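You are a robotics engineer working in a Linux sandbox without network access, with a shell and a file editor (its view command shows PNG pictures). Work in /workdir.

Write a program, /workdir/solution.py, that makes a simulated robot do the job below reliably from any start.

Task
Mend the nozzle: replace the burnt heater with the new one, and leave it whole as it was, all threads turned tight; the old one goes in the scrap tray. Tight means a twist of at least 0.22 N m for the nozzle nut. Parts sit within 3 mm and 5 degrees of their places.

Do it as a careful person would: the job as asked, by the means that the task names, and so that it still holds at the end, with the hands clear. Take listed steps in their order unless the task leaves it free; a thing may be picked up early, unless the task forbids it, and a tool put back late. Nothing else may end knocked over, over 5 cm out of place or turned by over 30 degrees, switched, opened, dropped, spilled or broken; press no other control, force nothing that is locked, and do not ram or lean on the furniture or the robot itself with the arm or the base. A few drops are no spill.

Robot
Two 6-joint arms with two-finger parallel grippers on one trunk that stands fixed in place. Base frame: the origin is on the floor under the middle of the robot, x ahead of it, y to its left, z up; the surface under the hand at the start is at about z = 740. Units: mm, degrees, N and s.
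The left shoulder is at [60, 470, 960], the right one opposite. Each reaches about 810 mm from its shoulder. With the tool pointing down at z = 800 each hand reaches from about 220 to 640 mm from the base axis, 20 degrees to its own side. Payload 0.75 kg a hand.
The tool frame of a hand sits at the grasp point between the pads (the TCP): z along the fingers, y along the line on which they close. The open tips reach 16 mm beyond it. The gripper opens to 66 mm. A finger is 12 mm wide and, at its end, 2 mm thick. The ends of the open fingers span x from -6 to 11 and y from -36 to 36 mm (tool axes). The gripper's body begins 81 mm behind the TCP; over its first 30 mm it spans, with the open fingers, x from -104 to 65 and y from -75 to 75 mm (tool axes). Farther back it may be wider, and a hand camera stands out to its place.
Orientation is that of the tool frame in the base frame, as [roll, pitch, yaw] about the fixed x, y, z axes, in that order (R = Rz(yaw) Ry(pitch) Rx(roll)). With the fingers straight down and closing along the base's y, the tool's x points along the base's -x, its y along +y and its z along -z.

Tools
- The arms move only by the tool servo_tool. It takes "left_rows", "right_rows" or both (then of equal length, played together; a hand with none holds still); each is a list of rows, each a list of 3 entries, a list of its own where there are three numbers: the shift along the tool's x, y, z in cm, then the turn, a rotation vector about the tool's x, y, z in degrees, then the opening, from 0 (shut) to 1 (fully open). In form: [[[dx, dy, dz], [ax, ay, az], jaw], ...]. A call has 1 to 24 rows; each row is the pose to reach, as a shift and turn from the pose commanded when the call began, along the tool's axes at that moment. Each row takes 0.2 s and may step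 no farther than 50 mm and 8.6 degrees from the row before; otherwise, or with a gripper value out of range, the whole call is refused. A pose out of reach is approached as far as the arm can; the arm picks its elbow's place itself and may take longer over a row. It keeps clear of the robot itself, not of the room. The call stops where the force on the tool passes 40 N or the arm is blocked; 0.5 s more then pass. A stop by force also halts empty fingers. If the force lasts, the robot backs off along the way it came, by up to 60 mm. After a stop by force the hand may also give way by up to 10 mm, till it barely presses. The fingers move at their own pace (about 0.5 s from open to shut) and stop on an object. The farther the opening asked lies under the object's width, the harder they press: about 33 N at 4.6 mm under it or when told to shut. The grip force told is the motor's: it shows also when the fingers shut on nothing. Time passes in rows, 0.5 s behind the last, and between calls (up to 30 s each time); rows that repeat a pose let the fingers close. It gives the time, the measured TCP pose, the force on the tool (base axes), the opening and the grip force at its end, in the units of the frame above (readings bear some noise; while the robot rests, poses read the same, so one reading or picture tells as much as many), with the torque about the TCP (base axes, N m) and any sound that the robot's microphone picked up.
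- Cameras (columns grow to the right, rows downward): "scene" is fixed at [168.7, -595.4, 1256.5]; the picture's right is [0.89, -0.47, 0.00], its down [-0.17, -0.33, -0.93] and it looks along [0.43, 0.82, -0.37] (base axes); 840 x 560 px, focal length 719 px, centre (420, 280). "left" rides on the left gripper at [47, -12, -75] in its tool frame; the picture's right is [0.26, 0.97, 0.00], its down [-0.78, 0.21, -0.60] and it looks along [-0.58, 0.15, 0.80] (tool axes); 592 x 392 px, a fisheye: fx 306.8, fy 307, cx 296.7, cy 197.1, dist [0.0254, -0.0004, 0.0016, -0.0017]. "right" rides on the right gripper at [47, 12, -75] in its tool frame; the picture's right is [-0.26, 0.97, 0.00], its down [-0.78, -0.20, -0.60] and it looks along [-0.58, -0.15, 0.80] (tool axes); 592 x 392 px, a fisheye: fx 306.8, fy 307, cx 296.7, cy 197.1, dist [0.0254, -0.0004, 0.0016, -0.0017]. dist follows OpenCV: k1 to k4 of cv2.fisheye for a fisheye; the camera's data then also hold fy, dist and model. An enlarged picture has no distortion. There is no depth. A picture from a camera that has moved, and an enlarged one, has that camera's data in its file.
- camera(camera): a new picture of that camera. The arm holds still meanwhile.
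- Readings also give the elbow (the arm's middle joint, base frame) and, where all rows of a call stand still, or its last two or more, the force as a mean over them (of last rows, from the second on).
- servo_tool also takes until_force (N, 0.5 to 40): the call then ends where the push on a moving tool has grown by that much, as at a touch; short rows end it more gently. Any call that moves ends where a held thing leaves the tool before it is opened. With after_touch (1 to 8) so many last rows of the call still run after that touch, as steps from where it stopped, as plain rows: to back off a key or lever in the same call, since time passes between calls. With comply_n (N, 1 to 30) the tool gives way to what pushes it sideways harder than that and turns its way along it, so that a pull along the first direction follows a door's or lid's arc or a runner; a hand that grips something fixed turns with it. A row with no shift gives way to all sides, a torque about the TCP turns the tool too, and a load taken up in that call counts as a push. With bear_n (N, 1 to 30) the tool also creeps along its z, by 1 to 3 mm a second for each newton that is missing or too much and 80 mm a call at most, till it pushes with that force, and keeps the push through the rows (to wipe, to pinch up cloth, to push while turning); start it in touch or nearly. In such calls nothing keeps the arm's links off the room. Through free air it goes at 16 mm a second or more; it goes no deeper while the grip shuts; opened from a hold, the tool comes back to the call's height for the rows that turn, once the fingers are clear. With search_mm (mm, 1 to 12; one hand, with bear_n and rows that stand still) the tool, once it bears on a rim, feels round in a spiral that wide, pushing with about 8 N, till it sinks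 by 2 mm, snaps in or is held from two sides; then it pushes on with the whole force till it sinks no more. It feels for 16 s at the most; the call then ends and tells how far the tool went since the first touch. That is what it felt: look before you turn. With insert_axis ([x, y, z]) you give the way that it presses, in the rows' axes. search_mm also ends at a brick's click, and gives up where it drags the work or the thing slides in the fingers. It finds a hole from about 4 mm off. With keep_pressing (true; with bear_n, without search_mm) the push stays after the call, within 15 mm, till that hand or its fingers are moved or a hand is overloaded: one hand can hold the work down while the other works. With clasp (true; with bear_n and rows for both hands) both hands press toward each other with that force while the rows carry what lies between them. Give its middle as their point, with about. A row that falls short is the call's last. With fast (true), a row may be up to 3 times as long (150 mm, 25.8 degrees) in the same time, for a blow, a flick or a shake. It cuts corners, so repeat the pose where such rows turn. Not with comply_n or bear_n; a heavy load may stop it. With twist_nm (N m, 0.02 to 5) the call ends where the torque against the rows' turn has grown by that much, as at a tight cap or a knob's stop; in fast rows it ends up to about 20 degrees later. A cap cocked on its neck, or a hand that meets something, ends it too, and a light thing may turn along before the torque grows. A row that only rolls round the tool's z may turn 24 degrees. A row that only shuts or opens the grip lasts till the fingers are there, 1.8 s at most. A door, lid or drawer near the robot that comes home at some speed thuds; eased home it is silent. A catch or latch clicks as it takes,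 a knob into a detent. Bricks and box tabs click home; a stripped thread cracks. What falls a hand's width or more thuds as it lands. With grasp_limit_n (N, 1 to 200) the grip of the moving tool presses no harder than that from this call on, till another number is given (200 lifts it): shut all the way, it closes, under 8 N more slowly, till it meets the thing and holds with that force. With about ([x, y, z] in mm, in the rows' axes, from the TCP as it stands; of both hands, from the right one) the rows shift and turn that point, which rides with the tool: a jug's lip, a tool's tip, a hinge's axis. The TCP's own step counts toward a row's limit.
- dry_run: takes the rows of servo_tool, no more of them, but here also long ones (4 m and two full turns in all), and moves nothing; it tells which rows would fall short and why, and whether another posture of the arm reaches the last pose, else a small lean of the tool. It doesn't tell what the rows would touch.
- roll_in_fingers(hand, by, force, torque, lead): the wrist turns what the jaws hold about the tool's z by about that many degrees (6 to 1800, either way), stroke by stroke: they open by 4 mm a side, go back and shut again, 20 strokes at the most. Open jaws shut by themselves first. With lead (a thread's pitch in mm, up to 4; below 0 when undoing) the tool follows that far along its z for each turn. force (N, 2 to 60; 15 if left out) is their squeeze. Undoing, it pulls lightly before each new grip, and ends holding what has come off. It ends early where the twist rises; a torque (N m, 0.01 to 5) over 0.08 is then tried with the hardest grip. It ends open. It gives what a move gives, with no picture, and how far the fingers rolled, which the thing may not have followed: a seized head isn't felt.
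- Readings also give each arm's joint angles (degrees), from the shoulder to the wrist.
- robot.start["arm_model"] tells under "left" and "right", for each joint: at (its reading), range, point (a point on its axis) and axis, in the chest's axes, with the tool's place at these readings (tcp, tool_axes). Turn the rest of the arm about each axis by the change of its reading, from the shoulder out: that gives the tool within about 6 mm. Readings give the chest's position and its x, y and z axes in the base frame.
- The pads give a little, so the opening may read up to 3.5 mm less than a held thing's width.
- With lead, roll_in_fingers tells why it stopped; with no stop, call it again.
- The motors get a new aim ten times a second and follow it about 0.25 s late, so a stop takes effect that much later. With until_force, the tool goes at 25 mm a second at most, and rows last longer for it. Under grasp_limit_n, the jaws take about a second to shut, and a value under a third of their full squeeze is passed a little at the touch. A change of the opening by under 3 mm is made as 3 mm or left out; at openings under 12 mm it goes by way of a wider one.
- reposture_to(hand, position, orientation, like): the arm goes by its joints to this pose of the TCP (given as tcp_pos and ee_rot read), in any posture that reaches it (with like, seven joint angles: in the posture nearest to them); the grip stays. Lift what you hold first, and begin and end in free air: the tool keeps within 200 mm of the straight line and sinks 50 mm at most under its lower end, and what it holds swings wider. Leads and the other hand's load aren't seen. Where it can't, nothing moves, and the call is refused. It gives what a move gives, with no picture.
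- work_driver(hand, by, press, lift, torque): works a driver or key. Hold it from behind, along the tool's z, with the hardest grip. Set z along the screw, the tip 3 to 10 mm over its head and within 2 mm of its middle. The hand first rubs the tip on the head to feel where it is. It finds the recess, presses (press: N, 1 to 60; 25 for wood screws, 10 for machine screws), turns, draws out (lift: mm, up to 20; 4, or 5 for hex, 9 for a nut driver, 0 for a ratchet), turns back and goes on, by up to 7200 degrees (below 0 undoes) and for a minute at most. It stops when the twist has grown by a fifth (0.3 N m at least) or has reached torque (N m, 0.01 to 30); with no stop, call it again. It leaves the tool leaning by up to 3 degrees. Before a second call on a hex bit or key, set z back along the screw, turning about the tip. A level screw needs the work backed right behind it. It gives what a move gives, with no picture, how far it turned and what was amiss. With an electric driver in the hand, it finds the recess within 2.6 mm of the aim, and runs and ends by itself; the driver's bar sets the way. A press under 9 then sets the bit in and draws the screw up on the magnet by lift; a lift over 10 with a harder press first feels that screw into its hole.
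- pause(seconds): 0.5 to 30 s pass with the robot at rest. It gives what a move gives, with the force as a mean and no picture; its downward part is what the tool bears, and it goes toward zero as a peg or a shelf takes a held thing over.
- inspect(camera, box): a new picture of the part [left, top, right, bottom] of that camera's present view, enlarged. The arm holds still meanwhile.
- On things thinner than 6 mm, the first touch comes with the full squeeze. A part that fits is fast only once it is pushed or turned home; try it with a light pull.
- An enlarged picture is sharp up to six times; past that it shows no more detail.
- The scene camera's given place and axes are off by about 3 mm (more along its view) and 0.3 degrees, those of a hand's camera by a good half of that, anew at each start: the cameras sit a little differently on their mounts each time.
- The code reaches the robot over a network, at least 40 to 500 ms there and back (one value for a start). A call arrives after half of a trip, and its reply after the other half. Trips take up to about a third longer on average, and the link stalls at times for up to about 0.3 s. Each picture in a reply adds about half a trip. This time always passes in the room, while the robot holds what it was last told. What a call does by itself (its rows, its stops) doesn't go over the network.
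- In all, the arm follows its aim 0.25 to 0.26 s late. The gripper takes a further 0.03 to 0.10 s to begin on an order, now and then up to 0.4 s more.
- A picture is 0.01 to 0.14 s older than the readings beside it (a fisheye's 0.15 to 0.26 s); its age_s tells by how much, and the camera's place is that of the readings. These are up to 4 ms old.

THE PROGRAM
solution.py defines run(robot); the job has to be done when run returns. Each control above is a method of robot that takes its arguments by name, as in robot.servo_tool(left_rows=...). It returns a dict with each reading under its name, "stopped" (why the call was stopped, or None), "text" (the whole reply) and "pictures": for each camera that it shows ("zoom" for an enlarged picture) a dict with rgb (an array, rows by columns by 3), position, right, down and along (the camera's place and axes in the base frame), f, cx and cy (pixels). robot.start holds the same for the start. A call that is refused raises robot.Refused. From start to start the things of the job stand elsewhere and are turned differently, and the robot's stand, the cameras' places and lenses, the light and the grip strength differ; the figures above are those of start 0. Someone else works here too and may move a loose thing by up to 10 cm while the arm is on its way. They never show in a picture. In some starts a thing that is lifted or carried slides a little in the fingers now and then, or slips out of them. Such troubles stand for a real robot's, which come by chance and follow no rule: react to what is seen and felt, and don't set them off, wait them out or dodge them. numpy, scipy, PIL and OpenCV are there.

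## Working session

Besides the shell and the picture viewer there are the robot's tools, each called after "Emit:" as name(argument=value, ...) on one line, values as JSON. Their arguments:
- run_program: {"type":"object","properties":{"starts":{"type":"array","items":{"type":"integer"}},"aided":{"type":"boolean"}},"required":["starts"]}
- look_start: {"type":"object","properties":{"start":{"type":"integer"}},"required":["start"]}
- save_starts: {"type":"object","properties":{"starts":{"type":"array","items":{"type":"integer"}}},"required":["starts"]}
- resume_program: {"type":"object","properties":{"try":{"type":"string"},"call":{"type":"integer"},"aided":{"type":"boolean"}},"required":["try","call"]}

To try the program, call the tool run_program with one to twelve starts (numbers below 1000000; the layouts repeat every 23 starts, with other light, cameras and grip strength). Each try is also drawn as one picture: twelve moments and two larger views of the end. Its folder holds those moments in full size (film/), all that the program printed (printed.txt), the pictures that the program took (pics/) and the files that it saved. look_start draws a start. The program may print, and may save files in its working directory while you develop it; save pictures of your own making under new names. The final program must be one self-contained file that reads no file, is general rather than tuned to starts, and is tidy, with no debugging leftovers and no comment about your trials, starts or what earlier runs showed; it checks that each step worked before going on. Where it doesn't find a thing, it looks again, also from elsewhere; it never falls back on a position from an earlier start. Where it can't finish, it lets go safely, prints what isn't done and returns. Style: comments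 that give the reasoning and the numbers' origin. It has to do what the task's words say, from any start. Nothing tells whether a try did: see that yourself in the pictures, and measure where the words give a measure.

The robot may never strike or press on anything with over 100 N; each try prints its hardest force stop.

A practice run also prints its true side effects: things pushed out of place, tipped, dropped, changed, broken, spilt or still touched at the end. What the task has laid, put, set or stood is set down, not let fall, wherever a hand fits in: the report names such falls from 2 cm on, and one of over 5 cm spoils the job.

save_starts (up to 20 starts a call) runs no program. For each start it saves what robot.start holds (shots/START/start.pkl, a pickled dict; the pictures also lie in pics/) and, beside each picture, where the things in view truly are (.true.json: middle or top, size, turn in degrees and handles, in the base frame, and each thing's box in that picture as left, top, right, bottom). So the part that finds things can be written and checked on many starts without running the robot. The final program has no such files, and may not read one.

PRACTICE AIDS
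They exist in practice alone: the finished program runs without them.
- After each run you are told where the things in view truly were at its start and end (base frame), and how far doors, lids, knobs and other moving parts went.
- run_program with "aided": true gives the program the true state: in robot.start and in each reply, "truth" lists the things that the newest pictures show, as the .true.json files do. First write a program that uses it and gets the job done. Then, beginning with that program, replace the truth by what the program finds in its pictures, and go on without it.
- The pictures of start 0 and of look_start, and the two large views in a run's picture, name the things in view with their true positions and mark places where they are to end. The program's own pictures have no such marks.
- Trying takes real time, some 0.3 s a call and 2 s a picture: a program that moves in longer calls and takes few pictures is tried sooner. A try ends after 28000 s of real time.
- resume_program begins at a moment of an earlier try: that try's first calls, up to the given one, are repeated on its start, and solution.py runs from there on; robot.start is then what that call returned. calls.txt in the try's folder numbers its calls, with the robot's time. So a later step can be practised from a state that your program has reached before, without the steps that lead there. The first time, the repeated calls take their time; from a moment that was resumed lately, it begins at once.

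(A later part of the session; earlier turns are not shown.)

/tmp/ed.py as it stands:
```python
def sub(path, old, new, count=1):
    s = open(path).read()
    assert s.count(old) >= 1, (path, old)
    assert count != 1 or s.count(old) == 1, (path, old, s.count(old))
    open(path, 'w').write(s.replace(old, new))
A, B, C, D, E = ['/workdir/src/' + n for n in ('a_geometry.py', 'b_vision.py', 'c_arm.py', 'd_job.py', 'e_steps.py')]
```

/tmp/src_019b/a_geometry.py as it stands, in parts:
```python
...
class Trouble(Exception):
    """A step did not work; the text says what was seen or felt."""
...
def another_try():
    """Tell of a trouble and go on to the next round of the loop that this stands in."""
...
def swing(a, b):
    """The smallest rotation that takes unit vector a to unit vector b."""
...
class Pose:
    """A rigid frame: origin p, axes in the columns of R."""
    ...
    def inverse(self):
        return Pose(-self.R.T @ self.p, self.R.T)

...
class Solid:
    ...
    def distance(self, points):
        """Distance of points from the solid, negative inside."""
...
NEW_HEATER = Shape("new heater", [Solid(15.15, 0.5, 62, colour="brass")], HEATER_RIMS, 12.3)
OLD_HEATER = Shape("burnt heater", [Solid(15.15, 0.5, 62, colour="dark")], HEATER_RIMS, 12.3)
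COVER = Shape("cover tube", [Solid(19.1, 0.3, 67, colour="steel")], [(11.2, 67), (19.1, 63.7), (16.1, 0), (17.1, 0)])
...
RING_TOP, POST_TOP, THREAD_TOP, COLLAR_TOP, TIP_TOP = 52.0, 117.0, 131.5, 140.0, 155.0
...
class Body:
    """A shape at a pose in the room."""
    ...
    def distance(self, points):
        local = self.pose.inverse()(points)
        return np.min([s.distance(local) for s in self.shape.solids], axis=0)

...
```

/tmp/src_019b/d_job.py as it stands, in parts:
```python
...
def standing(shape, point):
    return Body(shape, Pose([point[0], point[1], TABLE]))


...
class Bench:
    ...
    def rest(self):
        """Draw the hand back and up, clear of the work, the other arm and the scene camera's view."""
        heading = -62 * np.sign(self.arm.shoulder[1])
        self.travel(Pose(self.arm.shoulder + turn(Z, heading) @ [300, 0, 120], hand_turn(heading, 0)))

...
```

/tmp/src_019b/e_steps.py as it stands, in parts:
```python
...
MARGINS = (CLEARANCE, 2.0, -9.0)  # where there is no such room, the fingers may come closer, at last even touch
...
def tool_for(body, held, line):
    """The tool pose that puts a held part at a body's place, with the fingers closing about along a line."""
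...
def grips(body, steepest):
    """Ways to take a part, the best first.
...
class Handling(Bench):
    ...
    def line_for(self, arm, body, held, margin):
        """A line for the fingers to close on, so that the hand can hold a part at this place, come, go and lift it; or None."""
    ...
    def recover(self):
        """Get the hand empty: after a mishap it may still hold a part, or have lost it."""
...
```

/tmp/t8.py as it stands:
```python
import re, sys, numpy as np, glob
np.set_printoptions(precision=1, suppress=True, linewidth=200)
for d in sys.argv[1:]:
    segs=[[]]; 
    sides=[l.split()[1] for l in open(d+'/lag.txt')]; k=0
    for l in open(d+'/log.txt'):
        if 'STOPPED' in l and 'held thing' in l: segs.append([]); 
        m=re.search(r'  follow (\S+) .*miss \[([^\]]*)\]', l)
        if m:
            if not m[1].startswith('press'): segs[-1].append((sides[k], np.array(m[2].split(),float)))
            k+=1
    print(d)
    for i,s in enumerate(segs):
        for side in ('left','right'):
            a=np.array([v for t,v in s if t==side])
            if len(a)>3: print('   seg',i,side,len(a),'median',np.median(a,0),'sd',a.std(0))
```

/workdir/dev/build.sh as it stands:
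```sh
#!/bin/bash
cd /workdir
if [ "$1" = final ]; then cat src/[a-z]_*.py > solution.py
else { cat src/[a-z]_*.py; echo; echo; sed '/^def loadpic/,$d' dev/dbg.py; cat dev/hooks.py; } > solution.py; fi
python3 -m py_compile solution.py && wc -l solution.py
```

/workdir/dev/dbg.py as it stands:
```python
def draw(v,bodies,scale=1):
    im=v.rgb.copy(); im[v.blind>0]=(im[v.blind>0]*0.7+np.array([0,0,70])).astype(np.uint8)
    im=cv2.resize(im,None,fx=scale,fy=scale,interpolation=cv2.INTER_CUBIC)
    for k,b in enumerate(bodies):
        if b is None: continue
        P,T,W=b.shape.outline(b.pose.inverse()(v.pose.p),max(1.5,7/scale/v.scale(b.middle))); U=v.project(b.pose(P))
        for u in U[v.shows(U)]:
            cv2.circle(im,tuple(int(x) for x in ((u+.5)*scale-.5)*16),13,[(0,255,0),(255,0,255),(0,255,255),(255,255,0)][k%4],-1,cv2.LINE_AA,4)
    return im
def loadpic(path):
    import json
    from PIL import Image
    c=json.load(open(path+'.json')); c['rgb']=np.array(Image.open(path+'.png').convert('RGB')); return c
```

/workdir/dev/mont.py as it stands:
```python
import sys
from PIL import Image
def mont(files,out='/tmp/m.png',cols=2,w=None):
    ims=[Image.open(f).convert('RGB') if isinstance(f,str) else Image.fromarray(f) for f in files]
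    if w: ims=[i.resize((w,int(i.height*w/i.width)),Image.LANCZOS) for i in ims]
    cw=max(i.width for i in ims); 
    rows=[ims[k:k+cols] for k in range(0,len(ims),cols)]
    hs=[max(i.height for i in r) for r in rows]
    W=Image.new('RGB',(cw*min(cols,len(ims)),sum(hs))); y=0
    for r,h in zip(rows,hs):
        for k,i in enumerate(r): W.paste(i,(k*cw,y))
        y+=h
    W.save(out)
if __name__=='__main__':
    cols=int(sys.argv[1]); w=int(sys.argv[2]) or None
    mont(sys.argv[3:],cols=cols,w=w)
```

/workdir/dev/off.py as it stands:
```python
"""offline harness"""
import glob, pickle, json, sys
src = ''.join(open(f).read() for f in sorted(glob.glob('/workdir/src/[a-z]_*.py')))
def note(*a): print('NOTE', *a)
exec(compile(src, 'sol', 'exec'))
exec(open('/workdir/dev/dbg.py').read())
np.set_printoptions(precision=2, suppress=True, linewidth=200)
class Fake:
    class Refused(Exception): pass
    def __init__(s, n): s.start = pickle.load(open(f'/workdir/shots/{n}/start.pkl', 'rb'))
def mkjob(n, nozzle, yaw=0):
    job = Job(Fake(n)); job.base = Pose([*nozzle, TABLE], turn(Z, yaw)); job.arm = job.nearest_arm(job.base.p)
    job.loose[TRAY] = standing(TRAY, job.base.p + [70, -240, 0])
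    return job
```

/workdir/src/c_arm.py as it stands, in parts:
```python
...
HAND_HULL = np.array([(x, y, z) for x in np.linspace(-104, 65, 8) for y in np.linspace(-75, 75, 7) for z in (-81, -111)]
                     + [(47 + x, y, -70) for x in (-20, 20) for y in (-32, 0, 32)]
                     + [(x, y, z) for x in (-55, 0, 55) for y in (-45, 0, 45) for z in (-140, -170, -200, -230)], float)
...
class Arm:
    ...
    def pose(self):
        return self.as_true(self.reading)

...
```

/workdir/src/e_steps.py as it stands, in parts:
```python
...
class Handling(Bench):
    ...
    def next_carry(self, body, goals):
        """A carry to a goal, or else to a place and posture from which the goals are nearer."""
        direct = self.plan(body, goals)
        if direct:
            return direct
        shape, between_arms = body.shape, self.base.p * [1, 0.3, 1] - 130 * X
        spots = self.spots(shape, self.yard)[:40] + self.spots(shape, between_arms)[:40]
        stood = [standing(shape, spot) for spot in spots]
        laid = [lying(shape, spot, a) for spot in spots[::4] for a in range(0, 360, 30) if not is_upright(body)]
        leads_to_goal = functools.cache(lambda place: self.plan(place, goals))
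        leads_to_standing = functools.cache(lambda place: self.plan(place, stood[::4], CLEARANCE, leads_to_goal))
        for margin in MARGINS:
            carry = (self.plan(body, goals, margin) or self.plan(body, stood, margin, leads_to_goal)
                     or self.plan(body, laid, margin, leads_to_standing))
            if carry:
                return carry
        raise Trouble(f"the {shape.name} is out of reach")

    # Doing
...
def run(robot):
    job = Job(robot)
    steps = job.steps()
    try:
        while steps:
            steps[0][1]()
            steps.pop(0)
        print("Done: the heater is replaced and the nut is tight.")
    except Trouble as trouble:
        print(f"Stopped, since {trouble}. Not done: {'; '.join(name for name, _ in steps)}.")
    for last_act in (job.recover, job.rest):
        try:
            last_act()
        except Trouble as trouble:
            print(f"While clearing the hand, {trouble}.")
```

View /tmp/m.png

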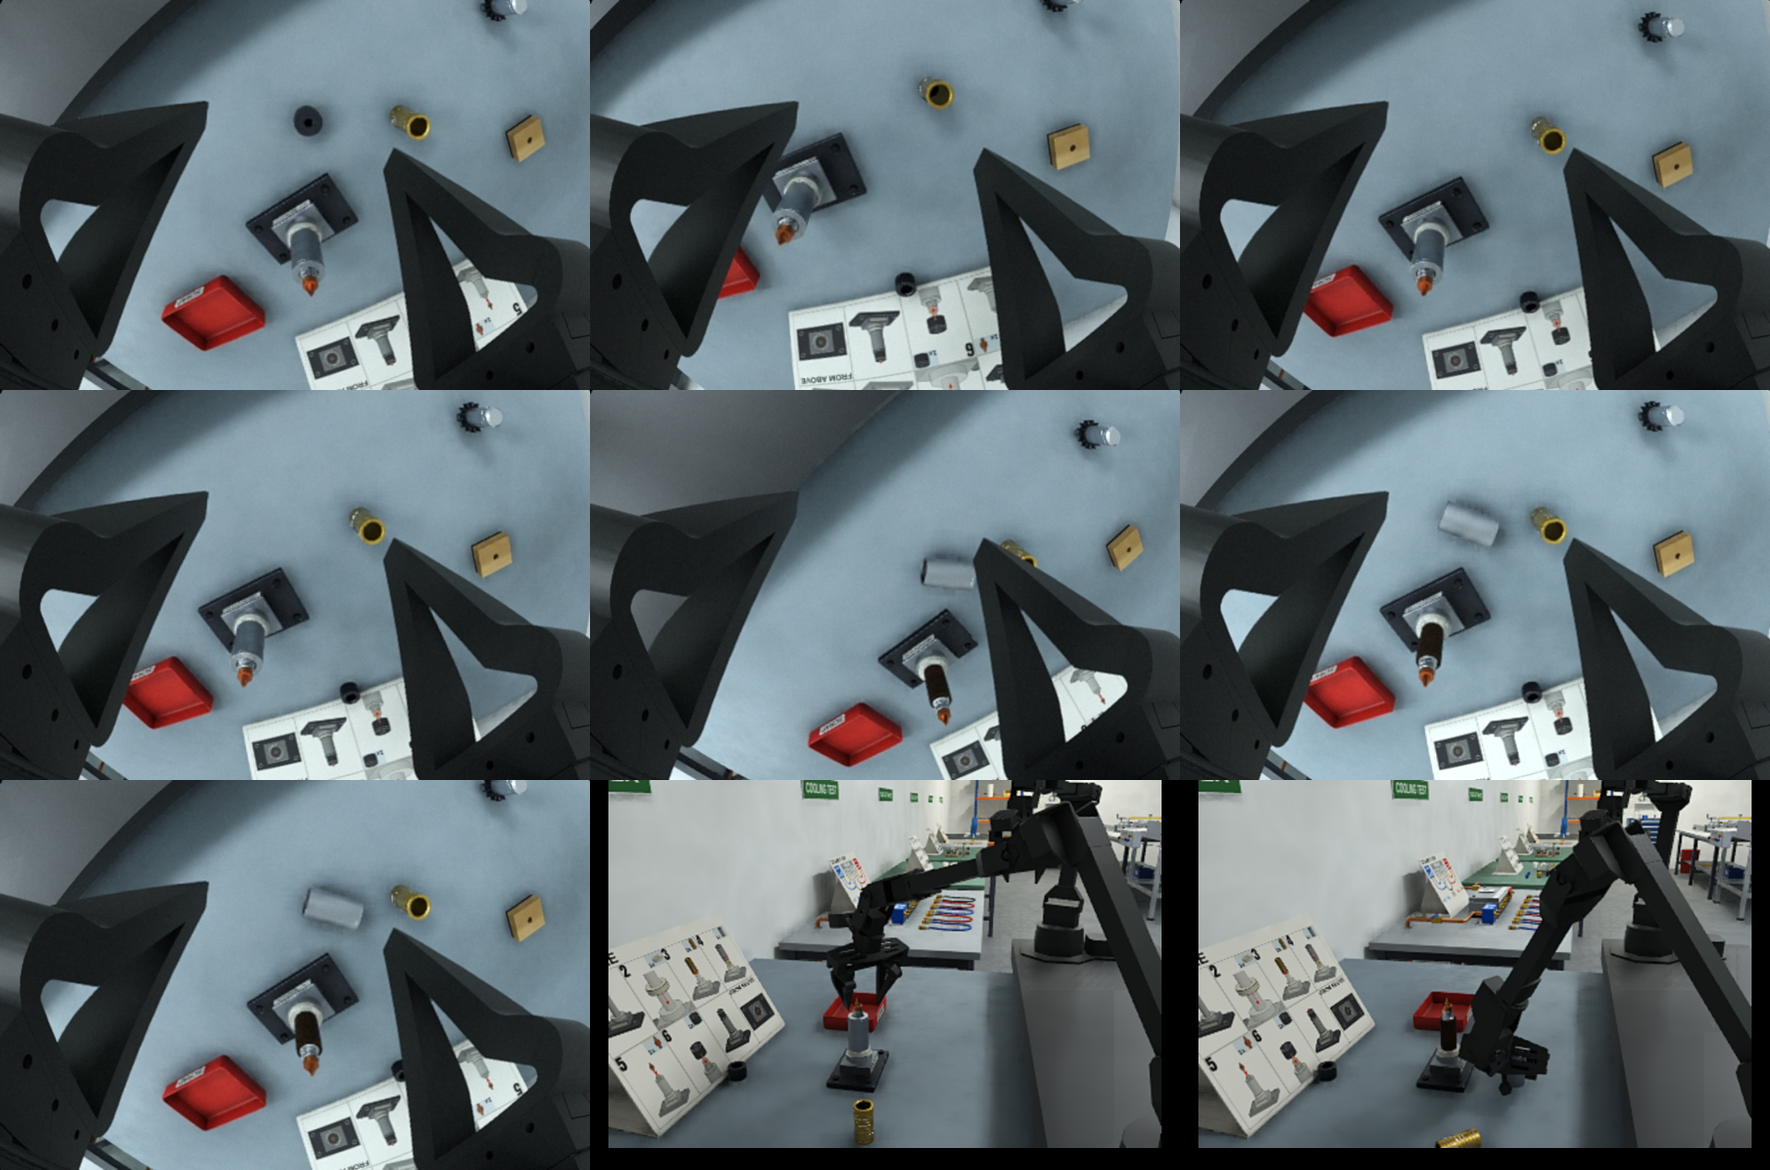

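```bash
cd /workdir; awk '/#38[6-9]\]|#39[0-9]\]|#40[0-6]\]/' runs/019_start14/log.txt | cut -c1-200; P=runs/019_start14/pics; python dev/mont.py 3 590 $P/435_zoom.png $P/437_zoom.png $P/449_zoom.png $P/453_zoom.png $P/463_zoom.png $P/464_scene.png
```

```text
[697s #386]   follow stand_off<spots 5 at [ 311.55  188.22 1038.86] miss [0.2  0.16 1.14] way [-1  1 -1  1  1 -1] lag [-0.11 -0.12 -0.83  0.15  0.3  -0.04]
[697s #387] NOTE bring cover tube left tilt 50.00 from [392.67 204.72 755.3 ] [0.76 0.65 0.01] to [351.78 118.44 773.5 ] [0. 0. 1.]
[707s #389]   follow take<bring 40 at [438.58 244.96 819.86] miss [ 0.29 -0.42  0.88] way [ 1  1  1 -1 -1  1] lag [ 0.13 -0.29  0.09 -0.24 -0.12  0.25]
[707s #390] fit f096 sight<examine cover tube 0.62 [361.58 183.73 751.01] axis [43.33 37.47] share 1.00
[707s #390] fit f097 examine<confirm cover tube 0.48 [412.57 227.91 752.02] axis [-43.27 -37.56] share 1.00
[710s #391]   follow take<bring 3 at [420.01 234.73 796.76] miss [0.76 1.36 2.97] way [-1  1  1 -1 -1  1] lag [ 0.11 -0.28 -0.28 -0.13  0.42  0.14]
[710s #392] fit f098 sight<examine cover tube 0.60 [361.2  183.83 751.32] axis [43.43 37.35] share 1.00
[710s #392] fit f099 examine<confirm cover tube 0.48 [412.29 227.97 752.73] axis [-43.31 -37.5 ] share 1.00
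[715s #393]   follow settle<take 10 at [395.86 204.26 774.06] miss [ -5.57   7.93 -14.12] way [-1  1  1 -1 -1  1] lag [ 0.71  1.51  0.1   0.94 -0.93  2.83]
[717s #394]   follow settle<take 6 at [396.45 216.18 750.66] miss [-0.67  0.76 -0.14] way [ 1  1 -1  1 -1  1] lag [ 0.31  0.04 -0.77  0.17  0.1   0.16]
[719s #395]   follow settle<take 5 at [395.45 217.38 752.46] miss [ 1.14 -0.06  1.77] way [ 1  1 -1 -1 -1  1] lag [ 0.13 -0.17 -0.95 -0.11  0.08  0.14]
[721s #396]   follow settle<take 5 at [396.15 216.28 755.26] miss [ 0.46 -0.06  1.11] way [-1  1 -1 -1 -1  1] lag [-0.03 -0.18 -0.68 -0.34 -0.12  0.36]
[723s #397]   follow settle<take 5 at [396.25 215.98 755.66] miss [ 0.44 -0.17  1.75] way [ 1  1 -1 -1 -1  1] lag [ 0.11 -0.32 -0.66 -0.12 -0.13  0.29]
[725s #398]   follow settle<take 5 at [397.05 214.88 757.06] miss [-0.69 -0.01  1.12] way [-1  1 -1 -1 -1  1] lag [ 0.02 -0.23 -0.54 -0.28 -0.01  0.09]
[727s #399]   follow settle<take 5 at [395.95 215.08 756.46] miss [0.3  0.34 2.17] way [ 1  1 -1 -1 -1  1] lag [ 0.22 -0.36 -0.65 -0.16 -0.03  0.06]
[730s #401]   follow lift<take 4 at [395.55 216.08 769.36] miss [ 1.6  -0.29  3.2 ] way [ 0 -1  1  1  1 -1] lag [ 0.15 -2.74 -0.16  0.14  0.53 -0.61]
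[732s #402]   follow lift<take 4 at [396.65 214.98 798.46] miss [ 0.06 -0.08  3.1 ] way [-1 -1 -1  1  1 -1] lag [-0.04 -2.95 -0.41 -0.02  0.25 -0.17]
[732s #403] fit f100 measure_load<measure_load cover tube 0.66 [359.63 185.06 793.27] axis [43.67 37.07] share 0.82
[732s #403]   held [1.08 1.08 5.98] axis [-50.28  -0.22] was [ 0.26 -1.04  5.65] [-50.15   0.05] opening 36.60
[745s #406]   follow stand<bring 52 at [348.86 124.   838.06] miss [2.81 1.   4.6 ] way [-1 -1  1 -1 -1  1] lag [-0.02 -2.45 -0.08 -0.46 -0.24  0.16]
```

View /tmp/m.png

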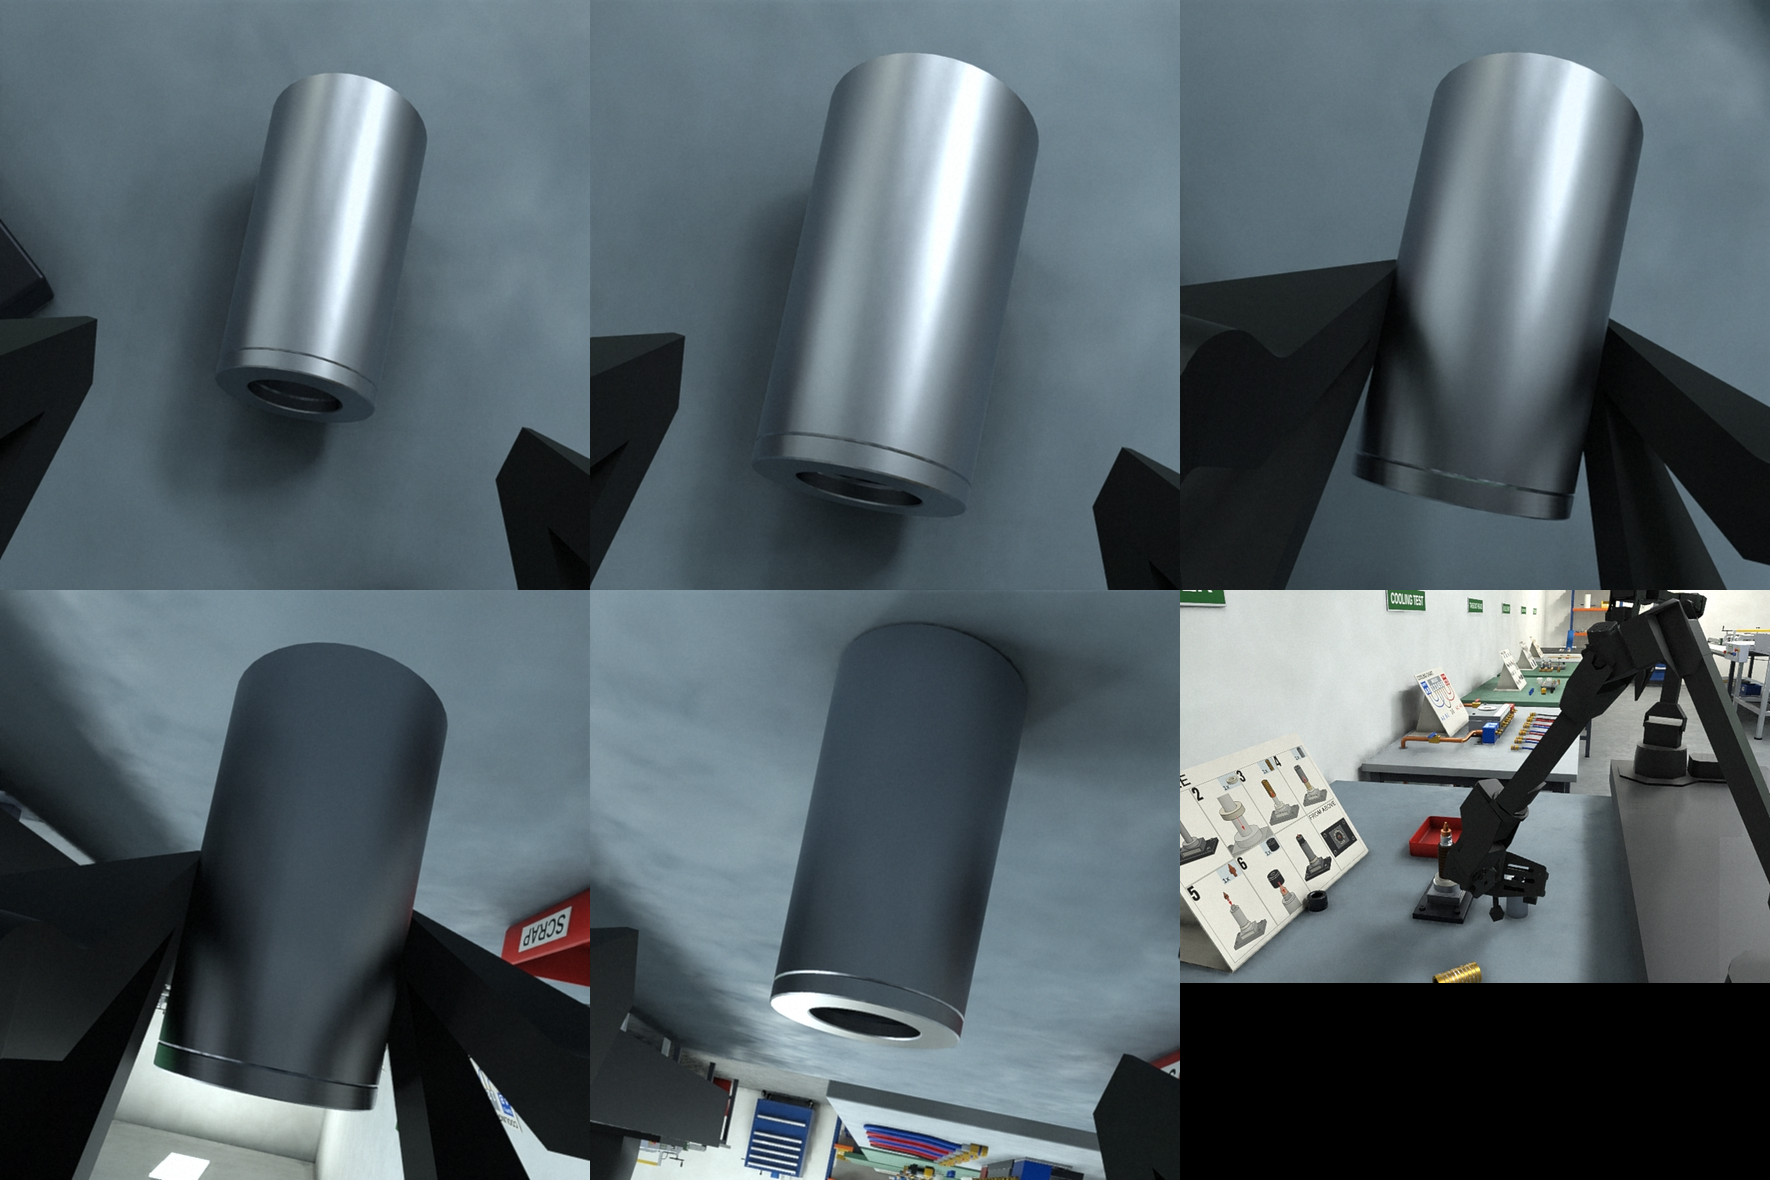

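```bash
cd /workdir; cat > /tmp/t15.py <<'EOF'
exec(open('/workdir/dev/off.py').read())
job = mkjob(14, (490,100)); job.stack = {OLD_HEATER: RING_TOP}
heater = standing(NEW_HEATER, (432,295)); job.loose[NEW_HEATER] = heater
body = Body(COVER, Pose([361.2,183.83,755.3], swing(Z, np.array([.758,.652,0])/np.hypot(.758,.652))))
g = grips(body, 55)[1]
for m in MARGINS:
    line = job.line_for(job.arm, body, g, m); print(m, line)
    if line is not None:
        tool = tool_for(body, g, line); print(tool.p, tool.R, 'hand', heater.distance(tool(HAND_HULL)).min(), HAND_HULL[heater.distance(tool(HAND_HULL)).argmin()], 'top in tool', tool.inverse()(heater.pose([0,0,62])))
EOF
python /tmp/t15.py; grep -n "heater" runs/019_start14/log.txt | sed -n '/#14[0-9]/p' | cut -c1-200
```

```text
10.0 None
2.0 [-0.65  0.76  0.  ]
[396.37 214.08 762.96] [[-0.58 -0.65 -0.49]
 [-0.5   0.76 -0.42]
 [ 0.64  0.   -0.77]] hand 2.716321218008943 [-31.57  25.   -81.  ] top in tool [-36.02  38.11 -81.19]
-9.0 [-0.65  0.76  0.  ]
[396.37 214.08 762.96] [[-0.58 -0.65 -0.49]
 [-0.5   0.76 -0.42]
 [ 0.64  0.   -0.77]] hand 2.716321218008943 [-31.57  25.   -81.  ] top in tool [-36.02  38.11 -81.19]
114:[297s #145] fit f035 sight<examine new heater 0.63 [423.18 291.53 730.94] axis [1.96 0.58] share 1.00
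115:[297s #145] NOTE RECOVERED new heater
116:[297s #146] NOTE TRUTH [('new heater', [432.0, 295.0, 771.0], 0), ('cover tube', [490.0, 100.0, 825.0], 0), ('nozzle nut', [490.0, 100.0, 872.0], 0)]
```

```bash
cd /workdir; python - <<'EOF'
exec(open('/tmp/ed.py').read())
sub(E, '''                return carry
        raise Trouble(f"the {shape.name} is out of reach")''', '''                return carry
        self.loose.pop(shape, None)  # the fit may have misled, so it is looked for again
        raise Trouble(f"the {shape.name} is out of reach")''')
sub(E, '''    for last_act in (job.recover, job.rest):
        try:
            last_act()
        except Trouble as trouble:
            print(f"While clearing the hand, {trouble}.")''', '''    for _ in range(4):  # whatever happened, a held part is set down and the hand drawn clear
        with another_try():
            job.recover()
            return job.rest()''')
EOF
dev/build.sh
```

```text
1721 solution.py
```

Emit:
run_program(starts=[100,101,102,103,104,105,106,107,108,109,110,111], aided=true)

```text
start 100: the program ran to its end; ended at 935 s after 396 calls; force stops 0; side effects: none; picture: runs/020_start100/film.png
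truly, at the start (base frame, mm): insulating ring middle [490.0, -100.0, 787.0], turned -90.0 degrees; new heater middle [475.0, 111.0, 771.0], turned -154.0 degrees; cover tube middle [490.0, -100.0, 825.0], turned -90.0 degrees; copper tip middle [490.0, -100.0, 877.0], turned -90.0 degrees; nozzle nut middle [490.0, -100.0, 872.0], turned -90.0 degrees; scrap top [560.0, -340.0, 744.0], turned -90.0 degrees; scrap tray middle [560.0, -340.0, 757.0], turned -90.0 degrees; geared core middle [360.0, 280.0, 780.0], turned -81.0 degrees
truly, at the end (base frame, mm): insulating ring middle [490.0, -100.0, 787.0], turned -90.0 degrees; new heater middle [490.0, -100.0, 823.0], turned -63.0 degrees; cover tube middle [491.0, -100.0, 825.0], turned -93.0 degrees; copper tip middle [490.0, -100.0, 877.0], turned -84.0 degrees; nozzle nut middle [490.0, -100.0, 872.0], turned -123.0 degrees; burnt heater middle [540.0, -344.0, 775.0], turned -119.0 degrees; scrap top [561.0, -340.0, 744.0], turned -90.0 degrees; geared core middle [360.0, 280.0, 780.0], turned -81.0 degrees
Trying again, since the left arm did not get there (stopped in row 18 (left hand): the held thing left the tool; the commanded pose is now the measured one).
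Done: the heater is replaced and the nut is tight.

start 101: the program ran to its end; ended at 795 s after 335 calls; force stops 0; side effects: none; picture: runs/020_start101/film.png
truly, at the start (base frame, mm): insulating ring middle [490.0, 100.0, 787.0], turned -90.0 degrees; new heater middle [448.0, 272.0, 771.0], turned 122.0 degrees; cover tube middle [490.0, 100.0, 825.0], turned -90.0 degrees; copper tip middle [490.0, 100.0, 877.0], turned -90.0 degrees; nozzle nut middle [490.0, 100.0, 872.0], turned -90.0 degrees; scrap top [560.0, -140.0, 744.0], turned -90.0 degrees; geared core middle [360.0, 480.0, 780.0], turned -81.0 degrees; scrap tray middle [560.0, -140.0, 757.0], turned -90.0 degrees
truly, at the end (base frame, mm): insulating ring middle [490.0, 100.0, 787.0], turned -90.0 degrees; new heater middle [490.0, 100.0, 823.0], turned 109.0 degrees; cover tube middle [490.0, 100.0, 825.0], turned -87.0 degrees; copper tip middle [490.0, 100.0, 877.0], turned -90.0 degrees; nozzle nut middle [490.0, 100.0, 872.0], turned -103.0 degrees; burnt heater middle [565.0, -144.0, 775.0], turned -131.0 degrees; scrap top [560.0, -140.0, 744.0], turned -90.0 degrees; geared core middle [360.0, 480.0, 780.0], turned -81.0 degrees
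Done: the heater is replaced and the nut is tight.

start 102: the program ran to its end; ended at 799 s after 333 calls; force stops 0; side effects: none; picture: runs/020_start102/film.png
truly, at the start (base frame, mm): insulating ring middle [540.0, 150.0, 787.0], turned -90.0 degrees; new heater middle [447.0, 72.0, 771.0], turned -127.0 degrees; cover tube middle [540.0, 150.0, 825.0], turned -90.0 degrees; copper tip middle [540.0, 150.0, 877.0], turned -90.0 degrees; nozzle nut middle [540.0, 150.0, 872.0], turned -90.0 degrees; scrap top [610.0, -90.0, 744.0], turned -90.0 degrees; scrap tray middle [610.0, -90.0, 757.0], turned -90.0 degrees
truly, at the end (base frame, mm): insulating ring middle [540.0, 150.0, 787.0], turned -90.0 degrees; new heater middle [540.0, 150.0, 823.0], turned -115.0 degrees; cover tube middle [541.0, 150.0, 825.0], turned -89.0 degrees; copper tip middle [540.0, 150.0, 877.0], turned -90.0 degrees; nozzle nut middle [540.0, 150.0, 872.0], turned -106.0 degrees; burnt heater middle [596.0, -88.0, 775.0], turned -135.0 degrees; scrap top [610.0, -90.0, 744.0], turned -90.0 degrees
Done: the heater is replaced and the nut is tight.

start 103: the program ran to its end; ended at 898 s after 336 calls; force stops 0; side effects: none; picture: runs/020_start103/film.png
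truly, at the start (base frame, mm): insulating ring middle [490.0, 100.0, 787.0], turned -90.0 degrees; new heater middle [422.0, 222.0, 771.0], turned -153.0 degrees; cover tube middle [490.0, 100.0, 825.0], turned -90.0 degrees; copper tip middle [490.0, 100.0, 877.0], turned -90.0 degrees; nozzle nut middle [490.0, 100.0, 872.0], turned -90.0 degrees; scrap top [560.0, -140.0, 744.0], turned -90.0 degrees; scrap tray middle [560.0, -140.0, 757.0], turned -90.0 degrees; geared core middle [360.0, 480.0, 780.0], turned -81.0 degrees
truly, at the end (base frame, mm): insulating ring middle [490.0, 100.0, 787.0], turned -90.0 degrees; new heater middle [490.0, 100.0, 823.0], turned -159.0 degrees; cover tube middle [491.0, 100.0, 825.0], turned -86.0 degrees; copper tip middle [490.0, 100.0, 877.0], turned -90.0 degrees; nozzle nut middle [490.0, 100.0, 872.0], turned -118.0 degrees; burnt heater middle [584.0, -159.0, 775.0], turned -127.0 degrees; scrap top [560.0, -140.0, 744.0], turned -90.0 degrees; geared core middle [360.0, 480.0, 780.0], turned -81.0 degrees
Done: the heater is replaced and the nut is tight.

start 104: the program ran to its end; ended at 759 s after 331 calls; force stops 1, the hardest at 40 N; side effects: none; picture: runs/020_start104/film.png
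truly, at the start (base frame, mm): insulating ring middle [490.0, 200.0, 787.0], turned -90.0 degrees; new heater middle [588.0, 108.0, 771.0], turned -102.0 degrees; cover tube middle [490.0, 200.0, 825.0], turned -90.0 degrees; copper tip middle [490.0, 200.0, 877.0], turned -90.0 degrees; nozzle nut middle [490.0, 200.0, 872.0], turned -90.0 degrees; scrap top [560.0, -40.0, 744.0], turned -90.0 degrees; scrap tray middle [560.0, -40.0, 757.0], turned -90.0 degrees
truly, at the end (base frame, mm): insulating ring middle [490.0, 200.0, 787.0], turned -90.0 degrees; cover tube middle [490.0, 200.0, 825.0], turned -88.0 degrees; copper tip middle [490.0, 200.0, 877.0], turned -90.0 degrees; nozzle nut middle [490.0, 200.0, 872.0], turned -148.0 degrees; burnt heater middle [551.0, -46.0, 775.0], turned -132.0 degrees; scrap top [561.0, -41.0, 744.0], turned -90.0 degrees
Trying again, since the nozzle nut is not where it was.
Done: the heater is replaced and the nut is tight.

start 105: the program ran to its end; ended at 869 s after 364 calls; force stops 0; side effects: none; picture: runs/020_start105/film.png
truly, at the start (base frame, mm): insulating ring middle [490.0, 100.0, 787.0], turned -90.0 degrees; new heater middle [638.0, 84.0, 771.0], turned 33.0 degrees; cover tube middle [490.0, 100.0, 825.0], turned -90.0 degrees; copper tip middle [490.0, 100.0, 877.0], turned -90.0 degrees; nozzle nut middle [490.0, 100.0, 872.0], turned -90.0 degrees; scrap top [560.0, -140.0, 744.0], turned -90.0 degrees; scrap tray middle [560.0, -140.0, 757.0], turned -90.0 degrees; geared core middle [360.0, 480.0, 780.0], turned -81.0 degrees
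truly, at the end (base frame, mm): insulating ring middle [490.0, 100.0, 787.0], turned -90.0 degrees; cover tube middle [491.0, 100.0, 825.0], turned -86.0 degrees; copper tip middle [490.0, 100.0, 877.0], turned -90.0 degrees; nozzle nut middle [490.0, 100.0, 872.0], turned -116.0 degrees; burnt heater middle [564.0, -139.0, 775.0], turned -129.0 degrees; scrap top [560.0, -139.0, 744.0], turned -90.0 degrees; geared core middle [360.0, 480.0, 780.0], turned -81.0 degrees
Done: the heater is replaced and the nut is tight.

start 106: the program ran to its end; ended at 795 s after 364 calls; force stops 0; side effects: none; picture: runs/020_start106/film.png
truly, at the start (base frame, mm): insulating ring middle [490.0, 100.0, 787.0], turned -90.0 degrees; new heater middle [322.0, 102.0, 771.0], turned -42.0 degrees; cover tube middle [490.0, 100.0, 825.0], turned -90.0 degrees; copper tip middle [490.0, 100.0, 877.0], turned -90.0 degrees; nozzle nut middle [490.0, 100.0, 872.0], turned -90.0 degrees; scrap top [560.0, -140.0, 744.0], turned -90.0 degrees; geared core middle [360.0, 480.0, 780.0], turned -81.0 degrees
truly, at the end (base frame, mm): insulating ring middle [490.0, 100.0, 787.0], turned -90.0 degrees; new heater middle [490.0, 100.0, 823.0], turned -27.0 degrees; cover tube middle [491.0, 100.0, 825.0], turned -87.0 degrees; copper tip middle [490.0, 100.0, 877.0], turned -90.0 degrees; nozzle nut middle [490.0, 100.0, 872.0], turned -89.0 degrees; burnt heater middle [562.0, -137.0, 775.0], turned -126.0 degrees; scrap top [561.0, -140.0, 744.0], turned -90.0 degrees; geared core middle [360.0, 480.0, 780.0], turned -81.0 degrees
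Done: the heater is replaced and the nut is tight.

start 107: the program ran to its end; ended at 773 s after 343 calls; force stops 0; side effects: none; picture: runs/020_start107/film.png
truly, at the start (base frame, mm): insulating ring middle [490.0, 100.0, 787.0], turned -90.0 degrees; new heater middle [392.0, 104.0, 771.0], turned 141.0 degrees; cover tube middle [490.0, 100.0, 825.0], turned -90.0 degrees; copper tip middle [490.0, 100.0, 877.0], turned -90.0 degrees; nozzle nut middle [490.0, 100.0, 872.0], turned -90.0 degrees; scrap top [560.0, -140.0, 744.0], turned -90.0 degrees; scrap tray middle [560.0, -140.0, 757.0], turned -90.0 degrees; geared core middle [360.0, 480.0, 780.0], turned -81.0 degrees
truly, at the end (base frame, mm): insulating ring middle [490.0, 100.0, 787.0], turned -90.0 degrees; new heater middle [490.0, 100.0, 823.0], turned 123.0 degrees; cover tube middle [490.0, 100.0, 825.0], turned -87.0 degrees; copper tip middle [490.0, 100.0, 877.0], turned -90.0 degrees; nozzle nut middle [490.0, 100.0, 872.0], turned -116.0 degrees; burnt heater middle [561.0, -140.0, 775.0], turned -134.0 degrees; scrap top [560.0, -140.0, 744.0], turned -90.0 degrees; geared core middle [360.0, 480.0, 780.0], turned -81.0 degrees
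Done: the heater is replaced and the nut is tight.

start 108: the program ran to its end; ended at 852 s after 335 calls; force stops 0; side effects: none; picture: runs/020_start108/film.png
truly, at the start (base frame, mm): insulating ring middle [490.0, 200.0, 787.0], turned -90.0 degrees; new heater middle [575.0, 250.0, 771.0], turned -12.0 degrees; cover tube middle [490.0, 200.0, 825.0], turned -90.0 degrees; copper tip middle [490.0, 200.0, 877.0], turned -90.0 degrees; nozzle nut middle [490.0, 200.0, 872.0], turned -90.0 degrees; scrap top [560.0, -40.0, 744.0], turned -90.0 degrees; geared core middle [360.0, 580.0, 780.0], turned -81.0 degrees; scrap tray middle [560.0, -40.0, 757.0], turned -90.0 degrees; tip holder middle [570.0, 570.0, 751.0], turned -90.0 degrees
truly, at the end (base frame, mm): insulating ring middle [490.0, 200.0, 787.0], turned -90.0 degrees; new heater middle [490.0, 200.0, 823.0], turned 11.0 degrees; cover tube middle [491.0, 200.0, 825.0], turned -83.0 degrees; copper tip middle [490.0, 200.0, 877.0], turned -90.0 degrees; nozzle nut middle [490.0, 200.0, 872.0], turned -134.0 degrees; burnt heater middle [564.0, -7.0, 775.0], turned -4.0 degrees; scrap top [560.0, -40.0, 744.0], turned -90.0 degrees
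Done: the heater is replaced and the nut is tight.

start 109: the program ran to its end; ended at 802 s after 351 calls; force stops 0; side effects: none; picture: runs/020_start109/film.png
truly, at the start (base frame, mm): insulating ring middle [490.0, -100.0, 787.0], turned -90.0 degrees; new heater middle [617.0, 81.0, 771.0], turned 119.0 degrees; cover tube middle [490.0, -100.0, 825.0], turned -90.0 degrees; copper tip middle [490.0, -100.0, 877.0], turned -90.0 degrees; nozzle nut middle [490.0, -100.0, 872.0], turned -90.0 degrees; scrap top [560.0, -340.0, 744.0], turned -90.0 degrees; geared core middle [360.0, 280.0, 780.0], turned -81.0 degrees
truly, at the end (base frame, mm): insulating ring middle [490.0, -100.0, 787.0], turned -90.0 degrees; new heater middle [490.0, -100.0, 823.0], turned 79.0 degrees; cover tube middle [491.0, -100.0, 825.0], turned -95.0 degrees; copper tip middle [490.0, -100.0, 877.0], turned -85.0 degrees; nozzle nut middle [490.0, -100.0, 872.0], turned -113.0 degrees; burnt heater middle [560.0, -350.0, 775.0], turned -117.0 degrees; scrap top [560.0, -340.0, 744.0], turned -90.0 degrees; geared core middle [360.0, 280.0, 780.0], turned -81.0 degrees
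Done: the heater is replaced and the nut is tight.

start 110: the program ran to its end; ended at 687 s after 311 calls; force stops 0; side effects: none; picture: runs/020_start110/film.png
truly, at the start (base frame, mm): insulating ring middle [490.0, 200.0, 787.0], turned -90.0 degrees; new heater middle [602.0, 165.0, 771.0], turned 176.0 degrees; cover tube middle [490.0, 200.0, 825.0], turned -90.0 degrees; copper tip middle [490.0, 200.0, 877.0], turned -90.0 degrees; nozzle nut middle [490.0, 200.0, 872.0], turned -90.0 degrees; scrap top [560.0, -40.0, 744.0], turned -90.0 degrees; scrap tray middle [560.0, -40.0, 757.0], turned -90.0 degrees; geared core middle [360.0, 580.0, 780.0], turned -81.0 degrees
truly, at the end (base frame, mm): insulating ring middle [490.0, 200.0, 787.0], turned -90.0 degrees; cover tube middle [491.0, 200.0, 825.0], turned -89.0 degrees; copper tip middle [490.0, 200.0, 877.0], turned -90.0 degrees; nozzle nut middle [490.0, 200.0, 872.0], turned -132.0 degrees; burnt heater middle [565.0, -9.0, 775.0], turned -87.0 degrees; scrap top [560.0, -40.0, 744.0], turned -90.0 degrees
Trying again, since the left arm did not get there (stopped in row 6 (left hand): the held thing left the tool; the commanded pose is now the measured one).
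Done: the heater is replaced and the nut is tight.

start 111: the program ran to its end; ended at 634 s after 270 calls; force stops 0; side effects: none; picture: runs/020_start111/film.png
truly, at the start (base frame, mm): insulating ring middle [490.0, 200.0, 787.0], turned -90.0 degrees; new heater middle [587.0, 114.0, 771.0], turned 99.0 degrees; cover tube middle [490.0, 200.0, 825.0], turned -90.0 degrees; copper tip middle [490.0, 200.0, 877.0], turned -90.0 degrees; nozzle nut middle [490.0, 200.0, 872.0], turned -90.0 degrees; scrap top [560.0, -40.0, 744.0], turned -90.0 degrees; scrap tray middle [560.0, -40.0, 757.0], turned -90.0 degrees; geared core middle [360.0, 580.0, 780.0], turned -81.0 degrees
truly, at the end (base frame, mm): insulating ring middle [490.0, 201.0, 787.0], turned -90.0 degrees; cover tube middle [491.0, 200.0, 825.0], turned -79.0 degrees; copper tip middle [490.0, 200.0, 877.0], turned -90.0 degrees; nozzle nut middle [490.0, 200.0, 872.0], turned -123.0 degrees; burnt heater middle [547.0, -12.0, 775.0], turned -100.0 degrees; scrap top [561.0, -41.0, 744.0], turned -90.0 degrees
Done: the heater is replaced and the nut is tight.
```

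```bash
cd /workdir; for d in runs/020_*; do echo "== $d $(grep -c 'NOTE peck' $d/log.txt) pecks; tighten: $(grep 'NOTE tighten' $d/log.txt | awk '{print $5}' | tail -4 | tr '\n' ' ')"; grep "TROUBLE\|STOPPED\|TEXT" $d/log.txt | grep -v "twist\|torque" | cut -c1-230; done; python /tmp/t8.py runs/020_* | grep seg
```

```text
== runs/020_start100 6 pecks; tighten: -0.38 -0.41 -0.47 -0.51 
[359s #149] STOPPED stopped in row 18 (left hand): the held thing left the tool; the commanded pose is now the measured one ['left_ft_force: [0.5, -1.2, 0.5]', 'left_opening: 0.0', 'left_gripper_force: 26.0', 'right_ft_force: [0.9
[359s #149] NOTE TROUBLE the left arm did not get there (stopped in row 18 (left hand): the held thing left the tool; the commanded pose is now the measured one)
== runs/020_start101 6 pecks; tighten: -0.34 -0.40 -0.45 -0.50 
== runs/020_start102 6 pecks; tighten: -0.37 -0.43 -0.45 -0.50 
== runs/020_start103 6 pecks; tighten: -0.41 -0.43 -0.46 -0.48 
== runs/020_start104 6 pecks; tighten: -0.32 -0.39 -0.44 -0.51 
[499s #222] NOTE TROUBLE the nozzle nut is not where it was
[560s #245] STOPPED stopped in row 1 (left hand): the force on the tool passed its limit at 40 N (the readings are from after the stop); the commanded pose is now the measured one ['left_ft_force: [-2.5, 2.1, 8.2]', 'left_mean for
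== runs/020_start105 6 pecks; tighten: -0.39 -0.44 -0.47 -0.48 
== runs/020_start106 6 pecks; tighten: -0.19 -0.30 -0.45 -0.51 
== runs/020_start107 6 pecks; tighten: -0.30 -0.41 -0.44 -0.48 
== runs/020_start108 6 pecks; tighten: -0.41 -0.43 -0.47 -0.46 
== runs/020_start109 6 pecks; tighten: -0.40 -0.45 -0.47 -0.54 
== runs/020_start110 6 pecks; tighten: -0.37 -0.45 -0.45 -0.52 
[429s #197] STOPPED stopped in row 6 (left hand): the held thing left the tool; the commanded pose is now the measured one ['left_ft_force: [-0.2, -0.5, -2.7]', 'left_opening: 0.0', 'left_gripper_force: 24.1', 'right_ft_force: [0.
[429s #197] NOTE TROUBLE the left arm did not get there (stopped in row 6 (left hand): the held thing left the tool; the commanded pose is now the measured one)
== runs/020_start111 6 pecks; tighten: -0.38 -0.41 -0.46 -0.51 
   seg 0 left 13 median [ 0.7 -0.4  0.6] sd [1.  0.7 1.7]
   seg 0 right 49 median [ 0.6 -0.2  0.5] sd [0.9 0.7 2.9]
   seg 1 left 29 median [-0.  -0.4  0.6] sd [0.9 0.8 1.5]
   seg 1 right 75 median [0.6 0.1 1.7] sd [0.9 0.6 1.8]
   seg 0 left 129 median [ 0.2 -0.4  1.1] sd [1.  0.6 2.6]
   seg 0 right 11 median [ 0.7 -0.8  1.7] sd [1.  1.1 1.8]
   seg 0 left 121 median [ 0.5 -0.3  1.1] sd [1.2 0.7 2.5]
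   seg 0 right 15 median [ 0.9 -0.5  1.3] sd [1.5 0.7 3.5]
   seg 0 left 119 median [ 0.5 -0.2  1.6] sd [0.8 0.5 2.3]
   seg 0 right 11 median [1.  0.1 0.5] sd [0.7 0.7 2.8]
   seg 0 left 122 median [0.3 0.1 1.1] sd [0.8 0.7 2.2]
   seg 0 left 135 median [ 0.4 -0.3  1.5] sd [1.  0.7 2.7]
   seg 0 right 19 median [0.3 0.1 0.5] sd [1.1 0.8 2.2]
   seg 0 left 132 median [ 0.6 -0.4  1.9] sd [0.9 0.6 2.2]
   seg 0 right 11 median [ 0.5 -0.4  0.1] sd [1.  0.6 2.6]
   seg 0 left 141 median [ 0.3 -0.1  1. ] sd [1.2 0.7 2.7]
   seg 0 right 11 median [ 0.7 -0.2  0.9] sd [1.5 0.9 2.7]
   seg 0 left 140 median [0.2 0.  1.1] sd [1.1 0.8 2. ]
   seg 0 left 11 median [ 1.  -0.3  1.9] sd [1.4 0.8 3.6]
   seg 0 right 144 median [0.3 0.1 0.9] sd [1.2 0.7 2.9]
   seg 0 left 73 median [ 0.4 -0.1  0.8] sd [0.9 0.6 2.2]
   seg 1 left 27 median [ 0.3 -0.2  0.1] sd [0.8 0.6 2. ]
   seg 0 left 97 median [ 0.3 -0.2  2. ] sd [0.8 0.4 1.9]
```

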